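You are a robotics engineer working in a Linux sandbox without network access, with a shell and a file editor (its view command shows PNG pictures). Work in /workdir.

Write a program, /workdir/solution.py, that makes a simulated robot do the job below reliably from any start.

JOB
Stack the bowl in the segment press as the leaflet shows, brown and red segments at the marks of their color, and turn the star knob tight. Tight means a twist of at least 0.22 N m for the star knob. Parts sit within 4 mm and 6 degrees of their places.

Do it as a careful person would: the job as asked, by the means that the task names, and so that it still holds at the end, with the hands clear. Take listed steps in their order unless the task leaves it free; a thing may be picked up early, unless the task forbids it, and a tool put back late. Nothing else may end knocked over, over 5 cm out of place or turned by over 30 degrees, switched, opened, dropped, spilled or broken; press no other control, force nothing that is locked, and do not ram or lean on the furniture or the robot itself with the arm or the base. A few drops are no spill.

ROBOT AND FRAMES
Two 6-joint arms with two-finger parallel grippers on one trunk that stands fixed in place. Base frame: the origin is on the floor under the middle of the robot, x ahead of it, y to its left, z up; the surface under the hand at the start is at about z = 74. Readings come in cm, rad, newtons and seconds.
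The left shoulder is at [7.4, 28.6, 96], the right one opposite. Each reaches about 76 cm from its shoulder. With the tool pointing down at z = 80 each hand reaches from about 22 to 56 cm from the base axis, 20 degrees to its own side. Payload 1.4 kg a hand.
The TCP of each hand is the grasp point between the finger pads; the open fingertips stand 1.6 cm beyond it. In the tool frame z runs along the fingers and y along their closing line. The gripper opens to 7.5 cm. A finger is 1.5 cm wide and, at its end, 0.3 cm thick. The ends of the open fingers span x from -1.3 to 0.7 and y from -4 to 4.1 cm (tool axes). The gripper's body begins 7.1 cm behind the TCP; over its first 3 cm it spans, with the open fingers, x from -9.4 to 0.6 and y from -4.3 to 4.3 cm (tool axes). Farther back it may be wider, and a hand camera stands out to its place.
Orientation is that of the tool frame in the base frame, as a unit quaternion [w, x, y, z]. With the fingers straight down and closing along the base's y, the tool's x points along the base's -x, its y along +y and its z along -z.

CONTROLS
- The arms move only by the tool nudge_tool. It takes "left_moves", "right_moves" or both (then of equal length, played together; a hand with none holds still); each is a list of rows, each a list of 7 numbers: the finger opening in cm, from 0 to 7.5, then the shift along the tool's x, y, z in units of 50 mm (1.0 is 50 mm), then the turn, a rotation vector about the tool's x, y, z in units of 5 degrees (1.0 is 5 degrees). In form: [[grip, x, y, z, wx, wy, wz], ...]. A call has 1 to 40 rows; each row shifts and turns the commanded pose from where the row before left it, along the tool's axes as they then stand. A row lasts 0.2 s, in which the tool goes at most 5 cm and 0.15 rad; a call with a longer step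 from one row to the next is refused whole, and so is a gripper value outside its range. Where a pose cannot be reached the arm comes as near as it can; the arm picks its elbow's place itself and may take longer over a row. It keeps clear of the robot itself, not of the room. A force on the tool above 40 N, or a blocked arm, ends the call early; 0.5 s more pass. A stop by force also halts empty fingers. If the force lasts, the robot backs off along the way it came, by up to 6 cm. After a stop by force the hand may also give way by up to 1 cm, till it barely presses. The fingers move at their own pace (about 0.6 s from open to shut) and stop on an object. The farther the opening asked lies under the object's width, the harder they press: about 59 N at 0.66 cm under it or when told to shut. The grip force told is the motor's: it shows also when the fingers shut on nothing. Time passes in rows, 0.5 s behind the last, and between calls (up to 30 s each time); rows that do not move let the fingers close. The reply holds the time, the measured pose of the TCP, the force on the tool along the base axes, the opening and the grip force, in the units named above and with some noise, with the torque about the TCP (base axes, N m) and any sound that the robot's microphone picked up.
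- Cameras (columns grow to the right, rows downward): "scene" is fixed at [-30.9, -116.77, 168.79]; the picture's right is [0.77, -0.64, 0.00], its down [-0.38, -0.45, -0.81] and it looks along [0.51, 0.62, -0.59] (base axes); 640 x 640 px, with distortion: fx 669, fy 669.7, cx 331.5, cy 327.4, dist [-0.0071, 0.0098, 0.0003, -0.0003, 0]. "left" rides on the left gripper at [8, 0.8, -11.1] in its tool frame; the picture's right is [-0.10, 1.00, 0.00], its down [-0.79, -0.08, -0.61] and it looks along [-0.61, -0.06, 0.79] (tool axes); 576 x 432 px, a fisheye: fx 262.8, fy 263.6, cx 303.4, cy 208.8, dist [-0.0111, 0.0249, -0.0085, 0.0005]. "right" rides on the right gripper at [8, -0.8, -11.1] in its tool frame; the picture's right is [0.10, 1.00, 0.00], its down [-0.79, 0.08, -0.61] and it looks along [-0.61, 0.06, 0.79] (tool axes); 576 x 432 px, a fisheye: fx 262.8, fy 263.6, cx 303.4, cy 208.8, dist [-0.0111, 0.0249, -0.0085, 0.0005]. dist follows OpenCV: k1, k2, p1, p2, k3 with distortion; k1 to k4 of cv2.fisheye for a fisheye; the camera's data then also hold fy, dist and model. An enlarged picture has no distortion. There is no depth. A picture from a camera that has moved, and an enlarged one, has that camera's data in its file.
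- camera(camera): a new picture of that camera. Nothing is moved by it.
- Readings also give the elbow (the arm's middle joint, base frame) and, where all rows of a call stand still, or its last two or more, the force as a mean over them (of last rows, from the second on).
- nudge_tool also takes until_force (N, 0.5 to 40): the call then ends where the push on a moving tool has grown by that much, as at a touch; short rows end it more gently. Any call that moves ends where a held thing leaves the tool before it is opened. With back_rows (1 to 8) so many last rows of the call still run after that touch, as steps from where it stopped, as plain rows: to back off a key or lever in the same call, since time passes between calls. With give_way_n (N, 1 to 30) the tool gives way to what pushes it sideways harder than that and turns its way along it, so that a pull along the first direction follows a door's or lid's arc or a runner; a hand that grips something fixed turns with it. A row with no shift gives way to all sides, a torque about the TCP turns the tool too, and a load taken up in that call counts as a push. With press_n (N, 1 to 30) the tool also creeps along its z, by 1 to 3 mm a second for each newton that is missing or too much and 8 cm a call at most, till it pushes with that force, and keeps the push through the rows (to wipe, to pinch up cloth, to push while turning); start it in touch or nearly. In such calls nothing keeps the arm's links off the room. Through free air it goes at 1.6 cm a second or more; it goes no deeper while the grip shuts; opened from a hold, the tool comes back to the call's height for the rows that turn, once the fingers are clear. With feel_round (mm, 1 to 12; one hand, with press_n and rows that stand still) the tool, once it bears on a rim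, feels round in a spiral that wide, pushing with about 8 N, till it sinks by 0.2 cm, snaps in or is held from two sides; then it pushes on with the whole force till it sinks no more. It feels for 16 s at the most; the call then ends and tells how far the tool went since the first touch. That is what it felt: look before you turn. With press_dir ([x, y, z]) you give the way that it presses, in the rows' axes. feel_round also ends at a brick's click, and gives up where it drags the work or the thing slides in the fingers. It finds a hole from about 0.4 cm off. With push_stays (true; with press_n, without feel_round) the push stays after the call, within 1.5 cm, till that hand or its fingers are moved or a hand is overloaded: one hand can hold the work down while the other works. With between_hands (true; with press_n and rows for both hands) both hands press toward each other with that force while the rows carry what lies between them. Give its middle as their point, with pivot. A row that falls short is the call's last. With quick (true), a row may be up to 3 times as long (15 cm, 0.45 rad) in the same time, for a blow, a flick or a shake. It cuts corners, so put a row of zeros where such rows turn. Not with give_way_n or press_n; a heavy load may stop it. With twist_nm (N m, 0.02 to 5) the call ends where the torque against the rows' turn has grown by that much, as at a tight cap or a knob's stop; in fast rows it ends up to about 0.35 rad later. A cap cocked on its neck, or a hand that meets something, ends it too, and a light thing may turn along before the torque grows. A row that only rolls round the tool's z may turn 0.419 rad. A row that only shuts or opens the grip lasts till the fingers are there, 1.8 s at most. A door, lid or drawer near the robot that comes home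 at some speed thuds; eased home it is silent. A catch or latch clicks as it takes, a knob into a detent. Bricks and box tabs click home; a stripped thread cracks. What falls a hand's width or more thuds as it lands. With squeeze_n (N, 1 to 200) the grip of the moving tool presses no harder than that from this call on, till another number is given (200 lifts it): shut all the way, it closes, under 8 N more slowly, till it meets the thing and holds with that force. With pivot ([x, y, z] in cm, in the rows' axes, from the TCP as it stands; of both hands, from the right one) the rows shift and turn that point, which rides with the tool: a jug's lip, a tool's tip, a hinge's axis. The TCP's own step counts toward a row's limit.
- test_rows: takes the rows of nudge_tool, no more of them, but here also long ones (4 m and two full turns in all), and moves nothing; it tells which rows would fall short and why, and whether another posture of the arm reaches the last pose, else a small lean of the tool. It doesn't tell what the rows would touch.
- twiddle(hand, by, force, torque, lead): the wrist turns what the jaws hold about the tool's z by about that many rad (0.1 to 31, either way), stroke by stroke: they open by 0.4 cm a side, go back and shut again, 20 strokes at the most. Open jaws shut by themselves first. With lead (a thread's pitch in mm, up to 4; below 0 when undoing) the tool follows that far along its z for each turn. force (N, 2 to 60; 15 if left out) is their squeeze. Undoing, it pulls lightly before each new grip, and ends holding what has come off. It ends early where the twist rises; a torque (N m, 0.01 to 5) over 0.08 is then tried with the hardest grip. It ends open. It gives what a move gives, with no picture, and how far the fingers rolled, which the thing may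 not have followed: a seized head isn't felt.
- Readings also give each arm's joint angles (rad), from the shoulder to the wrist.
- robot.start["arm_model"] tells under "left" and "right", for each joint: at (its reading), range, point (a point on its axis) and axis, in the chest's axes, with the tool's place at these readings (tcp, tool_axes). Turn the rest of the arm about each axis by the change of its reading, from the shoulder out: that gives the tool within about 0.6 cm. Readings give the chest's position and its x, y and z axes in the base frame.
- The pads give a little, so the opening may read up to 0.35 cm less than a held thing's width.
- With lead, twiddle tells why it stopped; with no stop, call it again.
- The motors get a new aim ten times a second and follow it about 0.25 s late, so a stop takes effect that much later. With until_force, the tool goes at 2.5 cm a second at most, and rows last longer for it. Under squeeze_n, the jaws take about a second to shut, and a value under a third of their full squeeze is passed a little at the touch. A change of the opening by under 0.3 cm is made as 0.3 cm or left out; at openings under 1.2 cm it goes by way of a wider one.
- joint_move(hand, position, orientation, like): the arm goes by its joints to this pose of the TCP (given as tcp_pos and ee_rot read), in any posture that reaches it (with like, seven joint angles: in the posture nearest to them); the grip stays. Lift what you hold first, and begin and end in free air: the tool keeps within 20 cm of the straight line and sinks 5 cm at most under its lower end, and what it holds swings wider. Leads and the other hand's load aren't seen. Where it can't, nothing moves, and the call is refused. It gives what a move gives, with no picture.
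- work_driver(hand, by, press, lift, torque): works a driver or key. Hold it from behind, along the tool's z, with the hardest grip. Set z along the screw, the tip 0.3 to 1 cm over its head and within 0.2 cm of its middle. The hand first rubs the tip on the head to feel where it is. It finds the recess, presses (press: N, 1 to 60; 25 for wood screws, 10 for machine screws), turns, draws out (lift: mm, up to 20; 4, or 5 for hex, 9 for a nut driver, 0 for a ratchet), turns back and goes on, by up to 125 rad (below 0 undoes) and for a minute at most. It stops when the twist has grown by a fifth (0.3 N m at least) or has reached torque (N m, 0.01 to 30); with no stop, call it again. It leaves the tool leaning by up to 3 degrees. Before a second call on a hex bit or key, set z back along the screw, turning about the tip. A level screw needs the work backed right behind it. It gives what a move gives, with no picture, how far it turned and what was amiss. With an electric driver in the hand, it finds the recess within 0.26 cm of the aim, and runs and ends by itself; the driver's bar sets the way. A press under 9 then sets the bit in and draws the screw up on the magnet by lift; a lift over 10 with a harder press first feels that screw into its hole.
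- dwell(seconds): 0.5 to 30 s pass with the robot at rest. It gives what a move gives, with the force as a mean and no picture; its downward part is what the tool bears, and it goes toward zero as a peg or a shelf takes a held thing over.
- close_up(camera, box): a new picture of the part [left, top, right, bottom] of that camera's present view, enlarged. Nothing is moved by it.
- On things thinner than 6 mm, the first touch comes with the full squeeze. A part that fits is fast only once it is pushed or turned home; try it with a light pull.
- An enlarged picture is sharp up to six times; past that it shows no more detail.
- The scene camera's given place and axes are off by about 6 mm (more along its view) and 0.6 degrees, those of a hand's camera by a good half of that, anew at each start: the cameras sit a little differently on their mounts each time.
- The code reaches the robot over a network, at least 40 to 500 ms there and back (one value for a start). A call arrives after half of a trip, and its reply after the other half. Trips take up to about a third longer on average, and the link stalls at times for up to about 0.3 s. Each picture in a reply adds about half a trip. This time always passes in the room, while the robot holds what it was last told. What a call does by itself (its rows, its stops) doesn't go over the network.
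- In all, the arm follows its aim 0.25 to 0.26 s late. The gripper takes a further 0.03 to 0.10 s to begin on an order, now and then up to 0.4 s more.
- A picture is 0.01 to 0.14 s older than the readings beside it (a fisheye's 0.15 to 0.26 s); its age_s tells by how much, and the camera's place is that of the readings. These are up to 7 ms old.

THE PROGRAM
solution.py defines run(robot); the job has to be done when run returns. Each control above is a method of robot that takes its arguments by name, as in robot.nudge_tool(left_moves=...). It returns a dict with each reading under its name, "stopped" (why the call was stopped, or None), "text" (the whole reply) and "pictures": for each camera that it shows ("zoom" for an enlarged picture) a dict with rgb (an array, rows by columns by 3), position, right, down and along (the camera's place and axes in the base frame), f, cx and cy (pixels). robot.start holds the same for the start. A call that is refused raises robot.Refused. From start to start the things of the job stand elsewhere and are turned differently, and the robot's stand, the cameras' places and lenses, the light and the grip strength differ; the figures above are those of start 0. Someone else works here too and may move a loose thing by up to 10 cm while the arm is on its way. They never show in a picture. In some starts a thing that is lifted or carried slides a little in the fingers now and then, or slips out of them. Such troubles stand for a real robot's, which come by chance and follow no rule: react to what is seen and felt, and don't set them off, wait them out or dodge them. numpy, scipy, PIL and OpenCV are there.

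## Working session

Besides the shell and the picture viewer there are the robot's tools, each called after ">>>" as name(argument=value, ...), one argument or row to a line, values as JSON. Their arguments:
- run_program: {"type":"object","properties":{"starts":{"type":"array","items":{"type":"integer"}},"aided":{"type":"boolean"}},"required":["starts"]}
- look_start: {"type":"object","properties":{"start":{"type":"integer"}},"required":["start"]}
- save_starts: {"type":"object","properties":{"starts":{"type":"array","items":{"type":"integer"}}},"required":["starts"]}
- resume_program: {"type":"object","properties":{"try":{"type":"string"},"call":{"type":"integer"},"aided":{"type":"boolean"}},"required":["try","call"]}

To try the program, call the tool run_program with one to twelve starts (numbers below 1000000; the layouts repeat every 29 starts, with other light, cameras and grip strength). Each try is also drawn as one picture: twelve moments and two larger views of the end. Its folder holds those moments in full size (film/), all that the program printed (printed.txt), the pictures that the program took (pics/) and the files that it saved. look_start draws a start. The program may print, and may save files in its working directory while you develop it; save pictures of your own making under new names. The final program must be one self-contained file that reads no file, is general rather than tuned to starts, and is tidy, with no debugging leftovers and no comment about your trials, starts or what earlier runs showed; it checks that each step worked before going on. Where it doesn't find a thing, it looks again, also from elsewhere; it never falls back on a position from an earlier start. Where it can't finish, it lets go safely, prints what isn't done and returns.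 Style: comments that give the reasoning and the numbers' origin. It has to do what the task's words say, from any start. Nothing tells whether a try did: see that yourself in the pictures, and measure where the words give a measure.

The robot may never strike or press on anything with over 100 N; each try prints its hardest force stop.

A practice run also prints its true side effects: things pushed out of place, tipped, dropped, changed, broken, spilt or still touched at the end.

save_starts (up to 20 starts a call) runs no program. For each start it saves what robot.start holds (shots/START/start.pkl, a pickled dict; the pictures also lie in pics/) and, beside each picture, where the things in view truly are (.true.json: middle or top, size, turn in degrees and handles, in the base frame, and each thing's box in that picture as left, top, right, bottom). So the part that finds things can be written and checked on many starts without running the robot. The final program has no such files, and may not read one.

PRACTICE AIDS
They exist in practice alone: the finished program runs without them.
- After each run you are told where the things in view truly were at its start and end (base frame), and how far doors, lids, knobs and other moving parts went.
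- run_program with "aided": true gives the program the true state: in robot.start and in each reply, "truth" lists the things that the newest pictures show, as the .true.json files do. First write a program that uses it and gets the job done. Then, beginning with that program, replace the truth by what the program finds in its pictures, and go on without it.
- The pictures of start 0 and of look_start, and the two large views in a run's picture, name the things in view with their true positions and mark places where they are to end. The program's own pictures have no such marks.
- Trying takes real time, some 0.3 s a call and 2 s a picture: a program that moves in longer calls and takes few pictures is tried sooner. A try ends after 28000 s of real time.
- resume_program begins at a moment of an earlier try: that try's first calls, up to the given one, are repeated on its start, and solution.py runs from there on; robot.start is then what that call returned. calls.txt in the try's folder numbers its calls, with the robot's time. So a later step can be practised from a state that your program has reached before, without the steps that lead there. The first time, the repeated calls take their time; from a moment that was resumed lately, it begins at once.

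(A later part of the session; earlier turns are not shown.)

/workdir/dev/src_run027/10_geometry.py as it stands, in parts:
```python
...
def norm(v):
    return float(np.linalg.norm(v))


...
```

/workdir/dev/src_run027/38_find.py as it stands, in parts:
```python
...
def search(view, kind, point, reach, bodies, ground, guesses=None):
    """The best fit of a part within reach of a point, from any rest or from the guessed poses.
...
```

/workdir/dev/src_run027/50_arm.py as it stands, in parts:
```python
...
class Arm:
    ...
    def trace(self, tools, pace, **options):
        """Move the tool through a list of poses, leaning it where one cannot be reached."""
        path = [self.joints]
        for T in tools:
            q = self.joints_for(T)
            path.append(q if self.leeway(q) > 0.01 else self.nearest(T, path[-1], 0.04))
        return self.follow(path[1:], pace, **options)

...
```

```bash
cd /workdir/runs; grep -n "PLAN.*spider" 027_start103/trace.txt | cut -c1-200; awk '/PLAN.*spider/{f=1} f{print} /PLAN.*walnut ring/{if(f) exit}' 027_start103/trace.txt | cut -c1-170 | head -90; cat 027_start*/trace.txt | grep " held " | awk '{print $4}' | sort -n | awk '{a[int($1*10)]++} END{for(i=0;i<=10;i++) print i/10, a[i]}'
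```

```text
243: 851.6 z195 PLAN [call 513] spider [55.4  3.8 78.7] t0 lean 25 pinch 1 left -> [43.1 -0.2] t0 effort 1 lean 25 cost 25 cpu 82 wall 1317
251: 887.8 z200 PLAN [call 531] spider [42.9 -0.1 78.9] t1 lean 1 pinch 1 right -> seat 60 effort 0 lean 0 cost 10 cpu 82 wall 1352
259: 927.7 z203 PLAN [call 547] spider [43.4  2.7 78.3] t74 lean 46 pinch 0 right -> [43.3 -0.5] t15 effort 1 lean 45 cost 34 cpu 85 wall 1385
264: 960.6 z207 PLAN [call 565] spider [43.7 -1.2 79.3] t0 lean 0 pinch 1 right -> seat 60 effort 0 lean 0 cost 10 cpu 86 wall 1424
 851.6 z195 PLAN [call 513] spider [55.4  3.8 78.7] t0 lean 25 pinch 1 left -> [43.1 -0.2] t0 effort 1 lean 25 cost 25 cpu 82 wall 1317
 864.5 z196    refit TARGET spider [55.4  3.8 78.7] 0.82 [13.6 -6.1 -1.4  0.4  0.1  0.1]
 864.5 z196    level left -5.45 -5.37
 866.2 z197    refit TARGET spider [56.8  3.2 78.6] 0.84 [ 0.2 -0.2 -0.3 -0.  -0.1 -0. ]
 866.2 z197    level left -5.62 -5.51
 877.1 z198    held 0.82 267 [-1.  -0.2 -0.4  0.3  0.   0.2] open 0.55
 887.8 z200    refit TARGET spider [42.7 -0.2 79. ] 0.82 [ 1.4  2.  -1.9  0.1  0.5  0.2]
 887.8 z200    level left -2.35 -2.26
 887.8 z200 PLAN [call 531] spider [42.9 -0.1 78.9] t1 lean 1 pinch 1 right -> seat 60 effort 0 lean 0 cost 10 cpu 82 wall 1352
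 902.8 z201    refit TARGET spider [42.9 -0.1 78.9] 0.85 [-1.9 -0.4  7.   0.5 -0.3  0.3]
 902.8 z201    level right 4.86 4.79
 914.7 z202    held 0.03 304 [-0.  0.  0.  0. -0.  0.] open 0.5
 914.7 z202    !! nudge_tool stopped in row 7 (right hand): the held thing left the tool
 920.0 z202 SLIPPED 0.0 [ 41.    1.9 100.4]
 923.3 z202 HUNT spider [42.6 -0.4 99.5] False
 927.7 z203   -> [43.4  2.7 78.3]
 927.7 z203 PLAN [call 547] spider [43.4  2.7 78.3] t74 lean 46 pinch 0 right -> [43.3 -0.5] t15 effort 1 lean 45 cost 34 cpu 85 wall 1385
 933.6 z204    refit TARGET spider [43.4  2.7 78.3] 0.83 [-0.6  1.  -0.8  0.3 -0.1 -0.5]
 933.6 z204    level right 2.95 2.92
 945.0 z205    held 0.73 376 [-0.1 -0.1 -0.   0.2  0.6 -0.3] open 0.55
 960.6 z207    refit TARGET spider [43.5 -0.7 79.1] 0.73 [ 1.9 -4.6  2.2  0.3  0.   0. ]
 960.6 z207 PLAN [call 565] spider [43.7 -1.2 79.3] t0 lean 0 pinch 1 right -> seat 60 effort 0 lean 0 cost 10 cpu 86 wall 1424
 964.9 z208    refit TARGET spider [43.7 -1.2 79.3] 0.85 [ 0.9  0.5  1.6 -0.2 -0.4  0.2]
 964.9 z208    level right 3.33 3.29
 974.0 z209    held 0.07 311 [-0. -0. -0.  0.  0. -0.] open 0.53
 978.9 z210    press right 0.49 640 [-1.1  1.2  1.5 -0.1  0.  -0.1]
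 978.9 z211    held 0.08 311 [-0.  0.  0.  0.  0. -0.] open 0.53
 981.7 z212    held 0.09 312 [-0.  0. -0.  0.  0. -0.] open 0.53
 981.7 z212 gate [  0.3  -3.3 -12.   -0.3   0.5  -0.3]
 983.9 z213    held 0.1 311 [ 0.  0.  0.  0. -0. -0.] open 0.53
 983.9 z213 gate [ 0.1 -3.5 -9.  -0.7 -0.1 -0.4]
 986.0 z214    held 0.11 311 [ 0. -0.  0.  0.  0.  0.] open 0.53
 986.0 z214 gate [-0.2 -3.5 -6.9 -0.8 -0.6 -0.3]
 988.4 z215    held 0.09 311 [ 0. -0.  0.  0.  0. -0.] open 0.53
 988.4 z215 gate [-0.  -3.4  0.1 -0.9  0.  -0. ]
 990.5 z216    held 0.09 311 [-0. -0. -0.  0.  0.  0.] open 0.53
 990.5 z216 gate [-0.1 -3.2  0.2 -1.   0.3 -0.6]
 992.6 z217    held 0.09 311 [-0. -0. -0.  0.  0.  0.] open 0.53
 992.6 z217 gate [ 0.  -3.4  0.2 -1.   0.8  0.2]
 994.6 z218    held 0.09 311 [ 0.  0.  0. -0. -0. -0.] open 0.53
 994.6 z218 gate [ 0.1 -3.6  0.1 -0.9  0.9 -0. ]
 997.9 z218   step [ 0.3 -3.7 -5.1 -0.9 -0.4  0.3] [-2.9  2.4  0.7]
 999.5 z218   step [ 0.8 -3.8  1.3 -0.8 -1.4  0.7] [-3.4  2.1 -0.1]
 999.5 z219    held 0.39 331 [  8.8  -4.4   9.5  -4.1 -15.7   0.9] open 0.53
 999.5 z219 down [ 2.2 -2.7  9.  14.8  2.8  1.6]
1004.1 z219   sink [   3.4  -15.6 -116.4   -4.     1.    -1.5] [-3.2  2.6 11.3] 49.7
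1005.4 z220    held 0.42 338 [-12.6   3.7   1.2   4.   -3.5  -0. ] open 0.55
1008.7 z220   sink [   1.4   -1.  -101.1   -0.3   -0.6   -0. ] [7.8 0.9 0.3] 49.8
1011.1 z220   sink [  1.1  -0.8 -96.8  -0.6  -0.4   0.3] [-3.5  2.8  8.8] 49.7
1012.5 z221    held 0.39 339 [ 0.  0.  0. -0.  0.  0.] open 0.55
1014.6 z221   sink [  0.4  -0.9 -76.9   0.2  -0.5   0.1] [ 0.5 -1.4  4.7] 50.0
1016.8 z221   sink [  1.3  -1.  -58.2  -0.7  -0.7  -0.4] [-1.3  2.   4.9] 17.1
1019.0 z221   sink [  0.8  -0.7 -35.8  -0.1  -0.4  -0.1] [-0.3 -0.5  3. ] 16.9
1021.2 z221   sink [  1.6  -1.6 -19.3  -0.4  -0.7  -0.1] [0.1 1.8 8.5] 16.9
1022.5 z221   sink [  1.   -1.6 -19.6  -1.6  -0.5   0.7] [-1.2  0.2 12.9] 16.4
1023.8 z222    held 0.41 255 [-4.4  0.   8.3  0.1 -2.3 -0.1] open 0.57
1023.8 z223    held 0.43 253 [-0. -0. -0.  0.  0.  0.] open 0.57
1023.8 z223 seat [  0.1   0.  -10.2   0.7  -0.4   0.3] [-2.3  1.2  6.1]
1028.8 z224 LEFT spider [-0.6  0.6  0.1 -0.  -0.2  0.1] 0.68 307
1028.8 z224 PLAN [call 611] walnut ring [ 28.8 -39.5  76.7] t0 lean 0 pinch 0 right -> seat 0 effort 0 lean 0 cost 10 cpu 93 wall 1602
0 9
0.1 2
0.2 
0.3 2
0.4 9
0.5 2
0.6 26
0.7 79
0.8 139
0.9 130
1 
```

```bash
cd /workdir/runs; python3 - <<'E'
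import glob,re,numpy as np
for d in sorted(glob.glob('02[5-7]_start*')):
    part=None; first=False
    for l in open(d+'/trace.txt'):
        if 'PLAN [' in l: part=re.search(r'\] ([a-z ]+) \[',l).group(1); first=True
        m=re.search(r'held (\S+) (\d+) \[(.*)\] open (\S+)',l)
        if m:
            v=np.array(m.group(3).split(),float)
            if np.linalg.norm(v[:3])>5 or np.abs(v[3:]).max()>8 or float(m.group(1))<.4: print(d[:3],d[9:],part,'FIRST' if first else '',l.strip()[:110])
            first=False
        if 'SLIP' in l or 'left the tool' in l: print(d[:3],d[9:],part,l.strip()[:120])
E
```

```text
025 64 maple segment FIRST 736.1 z185    held 0.94 125 [ 0.3  0.6 -0.3  6.5  0.1  8.2] open 2.11
025 64 padauk ring FIRST 1013.0 z254    held 0.82 352 [ 4.9 -1.   1.6  1.3  0.1  1.9] open 2.32
025 66 maple segment  1205.5 z288    held 0.76 109 [ -2.6  -0.2  -3.8   0.4 -18.2   0.5] open 2.3
025 66 maple segment  1208.4 z289    held 0.78 111 [ 2.9  0.2  3.4 -0.3 14.9 -0.7] open 2.3
025 66 maple segment  1246.2 z306    held 0.83 109 [ -2.2  -0.7  -3.9   1.7 -17.    1.7] open 2.3
025 66 maple segment  1249.2 z307    held 0.77 111 [ 2.4  0.4  3.9 -1.  13.8 -0.3] open 2.3
025 68 maple segment  570.4 z116    held 0.68 105 [-0.5  0.2  0.7 -1.1 -9.6 -0.2] open 2.3
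025 72 padauk ring FIRST 962.5 z211    held 0.74 373 [-6.2 -1.3  4.5 -3.8 -0.4 -5.4] open 2.48
025 75 spider  1152.7 z325    held 0.84 270 [ 2.   0.   2.9 -0.6  8.6  0.5] open 0.55
025 76 maple segment  878.9 z200    held 0.71 117 [ -4.3  -0.1  -0.7   1.6 -17.4   2.1] open 2.31
025 76 walnut ring  1104.1 z245    held 0.87 329 [ 1.6 -0.   6.4 -0.5  0.1  2. ] open 2.34
025 76 star knob FIRST 1353.5 z311    held 0.56 251 [-12.9   0.8  -6.7  -0.    6.    1.8] open 4.62
025 76 star knob  1364.2 z312    held 0.54 276 [13.1 -0.7  4.6 -0.4 -5.4 -1.9] open 4.62
025 79 walnut segment  317.5 z73    held 0.74 114 [ 4.5 -0.7 -5.8  0.8 -9.   1. ] open 2.31
025 79 walnut segment  407.4 z125    held 0.79 68 [ 2.1 -0.1 -0.7 -0.   8.8 -0. ] open 2.31
025 79 walnut segment  414.7 z126    held 0.9 120 [-7.2  0.9  7.6 -1.8  1.  -1.2] open 2.31
025 79 maple segment  910.0 z255    held 0.82 107 [-3.2 -0.4  4.5  0.1 -1.7 -0.4] open 2.31
025 79 star knob  1316.8 z365    held 0.58 351 [  0.5   0.1   0.4  -0.9 -16.2  -0.5] open 4.65
025 79 star knob  1419.6 z376    held 0.36 332 [-0. -0. -0. -0.  0.  0.] open 4.79
025 79 star knob  1421.2 z377    held 0.38 332 [-0. -0.  0.  0.  0.  0.] open 4.75
025 79 star knob  1422.9 z378    held 0.37 332 [-0. -0.  0. -0. -0. -0.] open 4.79
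025 79 star knob  1428.6 z379    held 0.32 331 [-0.  0. -0. -0.  0. -0.] open 4.75
025 79 star knob  1428.6 z380    held 0.31 332 [-0.  0.  0. -0. -0. -0.] open 4.75
025 79 star knob  1442.2 z381    held 0.24 332 [-0.  0. -0. -0. -0. -0.] open 4.79
025 79 star knob  1452.0 z382    held 0.52 339 [ -0.2   1.4  -0.8  -7.  -10.2   0.5] open 4.79
025 79 star knob  1475.1 z389    held 0.6 347 [ -0.3   1.1  -2.5  -6.8 -10.8  -1.9] open 4.72
025 82 walnut segment FIRST 474.0 z84    held 0.94 109 [ 4.8  0.3  4.5 -0.6 -0.5 -0.3] open 2.3
025 82 maple segment  967.2 z233    held 0.8 104 [ -3.1  -0.   -1.9   0.7 -17.   -0.7] open 2.3
025 82 padauk ring 1476.1 z350    !! nudge_tool stopped in row 11 (right hand): the held thing left the tool
025 82 padauk ring 1481.5 z350 SLIPPED 0.1 [ 66.6 -45.   81.9]
025 83 walnut segment FIRST 496.0 z159    held 0.91 92 [-4.3 -0.   9.   0.2  0.4  0.3] open 2.28
025 83 padauk segment FIRST 678.5 z192    held 0.94 56 [  1.2   0.5  -0.3 -13.2   3.5  -5.2] open 2.3
025 83 maple segment  774.1 z213    held 0.8 106 [ -1.2  -0.5  -2.2   2.4 -10.5   0.3] open 2.3
025 83 maple segment  776.8 z215    held 0.8 105 [ 1.1  0.4  2.5 -1.5 10.4 -0.1] open 2.3
025 83 maple segment  788.5 z221    held 0.75 107 [ -0.7   0.2  -5.9  -1.6 -15.8  -2.2] open 2.3
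025 83 maple segment  791.0 z222    held 0.8 104 [ 0.7 -0.1  5.9  0.9 15.4  1.9] open 2.3
025 83 maple segment  804.9 z229    held 0.69 105 [-3.6 -0.7  3.9 -0.8 -8.  -1.5] open 2.3
025 83 maple segment  807.9 z231    held 0.8 110 [ 3.7  0.8 -4.   1.2  8.5  1. ] open 2.3
025 83 maple segment  847.7 z252    held 0.74 107 [ -2.    0.5  -4.   -1.7 -16.5  -2.2] open 2.3
025 83 maple segment  850.2 z253    held 0.8 100 [ 1.6 -0.3  4.6  1.  16.1  1.5] open 2.3
025 83 maple segment  887.1 z264    held 0.75 104 [ -3.2  -0.3  -3.    0.8 -18.4   0.3] open 2.3
025 83 maple segment  972.3 z290    held 0.8 102 [ -5.   -0.1  -0.3   0.2 -19.6  -1.2] open 2.3
025 83 walnut ring 1183.0 z338    !! nudge_tool stopped in row 8 (right hand): the held thing left the tool
025 83 walnut ring 1187.7 z338 SLIPPED 0.0 [ 38.7 -36.9  96.6]
025 83 star knob FIRST 1453.9 z410    held 0.64 344 [-1.6  0.2 -4.9 -5.3  0.1  1.9] open 4.27
026 75 spider FIRST 125.9 z23    held 0.49 278 [10.1 -0.1 28.1 -0.3 32.6  1.6] open 0.5
026 75 spider  130.3 z24    held 0.63 327 [ 3.6 -0.2  4.4  0.1 -9.8 -0.9] open 0.5
026 79 star knob  327.9 z64    held 0.6 231 [-3.  -0.1  5.3 -0.2 -1.2  0.2] open 4.65
026 79 star knob FIRST 353.4 z67    held 0.48 266 [-3.4  1.   3.8 -1.8  1.3 -0.9] open 4.65
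027 100 maple segment  623.7 z157    held 0.72 102 [ -6.1  -0.4   1.9   0.8 -18.8  -0.4] open 2.3
027 100 maple segment  671.1 z169    held 0.76 101 [-5.2 -0.1  4.5  0.7 -8.1 -1. ] open 2.3
027 100 maple segment  673.9 z171    held 0.91 110 [ 4.8  0.3 -4.  -1.   7.9  0.2] open 2.3
027 102 maple segment  596.9 z139    held 0.79 107 [ -2.3   0.1  -5.4  -0.1 -31.2  -1.4] open 2.3
027 102 maple segment  599.7 z140    held 0.86 118 [ 2.3 -0.1  5.5  0.1 31.5  1.3] open 2.3
027 102 maple segment  712.3 z174    held 0.88 114 [ -3.5   0.7  -2.5  -0.9 -15.3  -2.3] open 2.3
027 103 maple segment  645.8 z155    held 0.69 113 [ -6.   -0.4   2.5   0.6 -16.8   0.6] open 2.3
027 103 spider FIRST 914.7 z202    held 0.03 304 [-0.  0.  0.  0. -0.  0.] open 0.5
027 103 spider 914.7 z202    !! nudge_tool stopped in row 7 (right hand): the held thing left the tool
027 103 spider 920.0 z202 SLIPPED 0.0 [ 41.    1.9 100.4]
027 103 spider FIRST 974.0 z209    held 0.07 311 [-0. -0. -0.  0.  0. -0.] open 0.53
027 103 spider  978.9 z211    held 0.08 311 [-0.  0.  0.  0.  0. -0.] open 0.53
027 103 spider  981.7 z212    held 0.09 312 [-0.  0. -0.  0.  0. -0.] open 0.53
027 103 spider  983.9 z213    held 0.1 311 [ 0.  0.  0.  0. -0. -0.] open 0.53
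027 103 spider  986.0 z214    held 0.11 311 [ 0. -0.  0.  0.  0.  0.] open 0.53
027 103 spider  988.4 z215    held 0.09 311 [ 0. -0.  0.  0.  0. -0.] open 0.53
027 103 spider  990.5 z216    held 0.09 311 [-0. -0. -0.  0.  0.  0.] open 0.53
027 103 spider  992.6 z217    held 0.09 311 [-0. -0. -0.  0.  0.  0.] open 0.53
027 103 spider  994.6 z218    held 0.09 311 [ 0.  0.  0. -0. -0. -0.] open 0.53
027 103 spider  999.5 z219    held 0.39 331 [  8.8  -4.4   9.5  -4.1 -15.7   0.9] open 0.53
027 103 spider  1005.4 z220    held 0.42 338 [-12.6   3.7   1.2   4.   -3.5  -0. ] open 0.55
027 103 spider  1012.5 z221    held 0.39 339 [ 0.  0.  0. -0.  0.  0.] open 0.55
027 103 spider  1023.8 z222    held 0.41 255 [-4.4  0.   8.3  0.1 -2.3 -0.1] open 0.57
027 103 washer  1263.9 z270    held 0.85 184 [ 0.3  0.   8.7 -0.7 -0.2 -0. ] open 3.27
027 106 walnut segment FIRST 477.0 z123    held 0.78 60 [ -3.5   0.5   1.    1.6 -22.   -1.8] open 2.31
027 87 maple segment  634.4 z141    held 0.74 105 [ -3.1  -0.4  -2.5   1.1 -17.4   0.2] open 2.29
027 87 maple segment  637.0 z142    held 0.8 106 [ 3.5  0.1  1.9 -0.3 17.6  0.4] open 2.29
027 87 maple segment  647.6 z146    held 0.72 106 [ -2.6  -0.1  -2.5   0.5 -15.4  -0.2] open 2.29
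027 87 maple segment  650.2 z147    held 0.82 106 [ 2.6  0.1  2.4 -0.3 15.4  0.1] open 2.29
027 87 maple segment  663.9 z153    held 0.75 105 [ -3.4  -0.3  -1.6   0.6 -16.6   0.1] open 2.29
027 87 maple segment  666.8 z155    held 0.84 120 [ 3.5  0.2  1.5 -0.3 16.7  0.2] open 2.29
027 87 maple segment  685.6 z163    held 0.76 115 [ -2.8   0.   -2.6   0.2 -16.3  -0.8] open 2.29
027 87 maple segment  688.2 z164    held 0.8 106 [ 2.5  0.1  2.9 -0.9 16.1  0.4] open 2.29
027 88 maple segment  671.4 z142    held 0.74 106 [ -4.    0.2   0.1   1.  -15.7   1.8] open 2.3
027 89 maple segment  597.9 z142    held 0.69 114 [ -4.9   0.3   0.3  -1.5 -18.7  -1.5] open 2.32
027 94 padauk segment FIRST 459.5 z96    held 0.88 120 [ -0.9  -0.   -3.1 -13.2   0.2  -0.9] open 2.3
027 94 spider FIRST 1019.3 z236    held 0.45 214 [-0.7 11.3 -2.1 -2.6  2.6 -2.7] open 0.54
027 96 maple segment  505.1 z117    held 0.75 122 [ -3.9  -0.1   0.3   0.7 -14.6  -1. ] open 2.32
027 98 maple segment  541.7 z140    held 0.79 115 [ -1.8  -0.5  -2.9   1.4 -13.6   0.6] open 2.29
027 98 maple segment  544.7 z142    held 0.72 118 [ 2.3 -0.   1.9  0.5 14.1  0.4] open 2.29
027 99 padauk segment FIRST 668.3 z186    held 0.82 58 [ -7.3  -0.8   4.   -1.3 -17.4   2.6] open 2.3
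```

```bash
cd /workdir/dev; python3 show.py 27_103 3 420 raw 201 202 208 209 197 198; grep -h "PLAN.*spider" ../runs/02[5-7]_start*/trace.txt | cut -c20-130 | awk '{$1="";$2="";print}' | head -60
```

```text
  spider [51.7 4.2 78.9] t0 lean 30 pinch 1 right -> seat 60 effort 0 lean 30 cost 15 cpu 82 wall 1478
  spider [58.3 -2. 79.2] t0 lean 35 pinch 1 right -> seat 60 effort 0 lean 35 cost 18 cpu 73 wall 1110
  spider [50.1 12.7 79.3] t1 lean 30 pinch 1 right -> seat 60 effort 0 lean 30 cost 15 cpu 72 wall 1136
  spider [ 74.1 -20.3 79.1] t0 lean 45 pinch 1 right -> seat 60 effort 0 lean 45 cost 24 cpu 96 wall 19
  spider [ 47.5 -20.8 82.5] t0 lean 5 pinch 2 right -> seat 60 effort 0 lean 5 cost 17 cpu 103 wall 205
  spider [59.2 0.2 79.1] t0 lean 30 pinch 1 right -> seat 60 effort 0 lean 30 cost 15 cpu 72 wall 1157
  spider [53.8 -2.9 79.2] t0 lean 25 pinch 1 right -> seat 60 effort 0 lean 25 cost 14 cpu 68 wall 1071
  spider [53.1 13.5 79. ] t0 lean 40 pinch 1 left -> seat 60 effort 0 lean 40 cost 21 cpu 74 wall 1449
  spider [ 41.6 -23. 82.2] t0 lean 10 pinch 1 right -> seat 60 effort 0 lean 10 cost 11 cpu 86 wall 16
  spider [39.1 4.3 79.1] t0 lean 10 pinch 1 right -> seat 60 effort 0 lean 10 cost 11 cpu 100 wall 1870
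  spider [39.2 3.1 79.2] t0 lean 10 pinch 1 right -> seat 60 effort 0 lean 10 cost 11 cpu 112 wall 210
  spider [38.7 3.4 79.2] t0 lean 25 pinch 1 right -> seat 60 effort 0 lean 25 cost 13 cpu 125 wall 232
  spider [59.7 15.1 78.8] t0 lean 45 pinch 1 left -> seat 60 effort 0 lean 45 cost 21 cpu 73 wall 1227
  spider [ 60.4 -10.7 79.1] t0 lean 25 pinch 1 right -> seat 60 effort 0 lean 25 cost 13 cpu 77 wall 13
  spider [66.9 6.5 78.9] t0 lean 45 pinch 1 left -> seat 60 effort 0 lean 45 cost 21 cpu 88 wall 1636
  spider [52.3 0.2 78.8] t1 lean 10 pinch 1 right -> seat 60 effort 0 lean 10 cost 15 cpu 91 wall 1580
  spider [52.5 0.9 79.4] t1 lean 15 pinch 1 right -> seat 60 effort 0 lean 15 cost 15 cpu 92 wall 1585
  spider [48.8 -1.4 79.1] t0 lean 25 pinch 1 right -> seat 60 effort 0 lean 25 cost 13 cpu 65 wall 1051
  spider [51.6 4.1 78.9] t0 lean 25 pinch 1 right -> seat 60 effort 0 lean 25 cost 20 cpu 32 wall 146
  spider [51.8 4.3 79.4] t1 lean 30 pinch 1 right -> seat 60 effort 0 lean 30 cost 23 cpu 33 wall 168
  spider [49.9 12.4 79. ] t0 lean 30 pinch 1 right -> seat 60 effort 0 lean 30 cost 22 cpu 37 wall 142
  spider [ 74. -20.3 79.1] t0 lean 45 pinch 1 right -> seat 60 effort 0 lean 45 cost 40 cpu 37 wall 151
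  spider [52.9 13.7 79. ] t0 lean 25 pinch 1 left -> [53.9 -2.2] t0 effort 1 lean 25 cost 29 cpu 32 wall 1
  spider [54.1 -2.7 79.2] t0 lean 15 pinch 1 right -> seat 60 effort 0 lean 15 cost 13 cpu 33 wall 157
  spider [ 60.2 -10.6 79.1] t0 lean 25 pinch 1 right -> seat 60 effort 0 lean 25 cost 19 cpu 46 wall 164
  spider [67. 6.4 79. ] t0 lean 40 pinch 2 left -> seat 60 effort 0 lean 40 cost 37 cpu 44 wall 168
  spider [55.1 10.8 78.8] t0 lean 25 pinch 1 left -> [42.2 -0.7] t0 effort 1 lean 25 cost 25 cpu 80 wall
  spider [41.5 0. 79.1] t0 lean 0 pinch 1 right -> seat 60 effort 0 lean 0 cost 10 cpu 80 wall 1451
  spider [57.9 62.6 79.2] t0 lean 30 pinch 1 left -> seat 60 effort 0 lean 30 cost 24 cpu 78 wall 1425
  spider [55.4 3.8 78.7] t0 lean 25 pinch 1 left -> [43.1 -0.2] t0 effort 1 lean 25 cost 25 cpu 82 wall
  spider [42.9 -0.1 78.9] t1 lean 1 pinch 1 right -> seat 60 effort 0 lean 0 cost 10 cpu 82 wall 1352
  spider [43.4 2.7 78.3] t74 lean 46 pinch 0 right -> [43.3 -0.5] t15 effort 1 lean 45 cost 34 cpu 85 w
  spider [43.7 -1.2 79.3] t0 lean 0 pinch 1 right -> seat 60 effort 0 lean 0 cost 10 cpu 86 wall 1424
  spider [55.4 48.5 79.1] t0 lean 25 pinch 1 left -> seat 60 effort 0 lean 25 cost 19 cpu 92 wall 1698
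  spider [51.7 1.4 79.5] t1 lean 15 pinch 1 right -> seat 60 effort 0 lean 15 cost 16 cpu 87 wall 1617
  spider [53.9 3.4 79. ] t0 lean 25 pinch 1 left -> [42. -1.6] t0 effort 1 lean 25 cost 25 cpu 83 wall
  spider [41.7 -1.3 79. ] t0 lean 5 pinch 1 right -> seat 60 effort 0 lean 5 cost 10 cpu 84 wall 1480
  spider [56.9 4.7 79. ] t0 lean 25 pinch 1 left -> [45.3 -0.7] t0 effort 1 lean 25 cost 25 cpu 74 wall
  spider [44.9 -0.5 79.2] t0 lean 5 pinch 1 right -> seat 60 effort 0 lean 5 cost 10 cpu 75 wall 1366
  spider [61.2 -0.9 78.9] t0 lean 40 pinch 1 left -> [48.3 1.8] t15 effort 1 lean 25 cost 29 cpu 93 wal
  spider [47.6 2.1 78.8] t1 lean 1 pinch 1 right -> seat 60 effort 0 lean 0 cost 10 cpu 94 wall 1660
  spider [63.1 63.5 79.7] t1 lean 60 pinch 9 left -> [47.4 52.7] t15 effort 2 lean 45 cost 48 cpu 92 wal
  spider [46.9 52.9 79.5] t1 lean 11 pinch 1 left -> seat 60 effort 0 lean 10 cost 11 cpu 93 wall 1610
  spider [55.8 59.5 79.1] t0 lean 30 pinch 1 left -> seat 60 effort 0 lean 30 cost 23 cpu 67 wall 1150
  spider [60.4 3.2 79. ] t0 lean 40 pinch 1 left -> [46.9 -0. ] t15 effort 1 lean 25 cost 29 cpu 76 wal
  spider [46.3 0.2 79. ] t1 lean 5 pinch 1 right -> seat 60 effort 0 lean 5 cost 10 cpu 77 wall 1482
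  spider [50.3 2.5 78.8] t0 lean 25 pinch 1 right -> seat 60 effort 0 lean 25 cost 19 cpu 87 wall 1660
```

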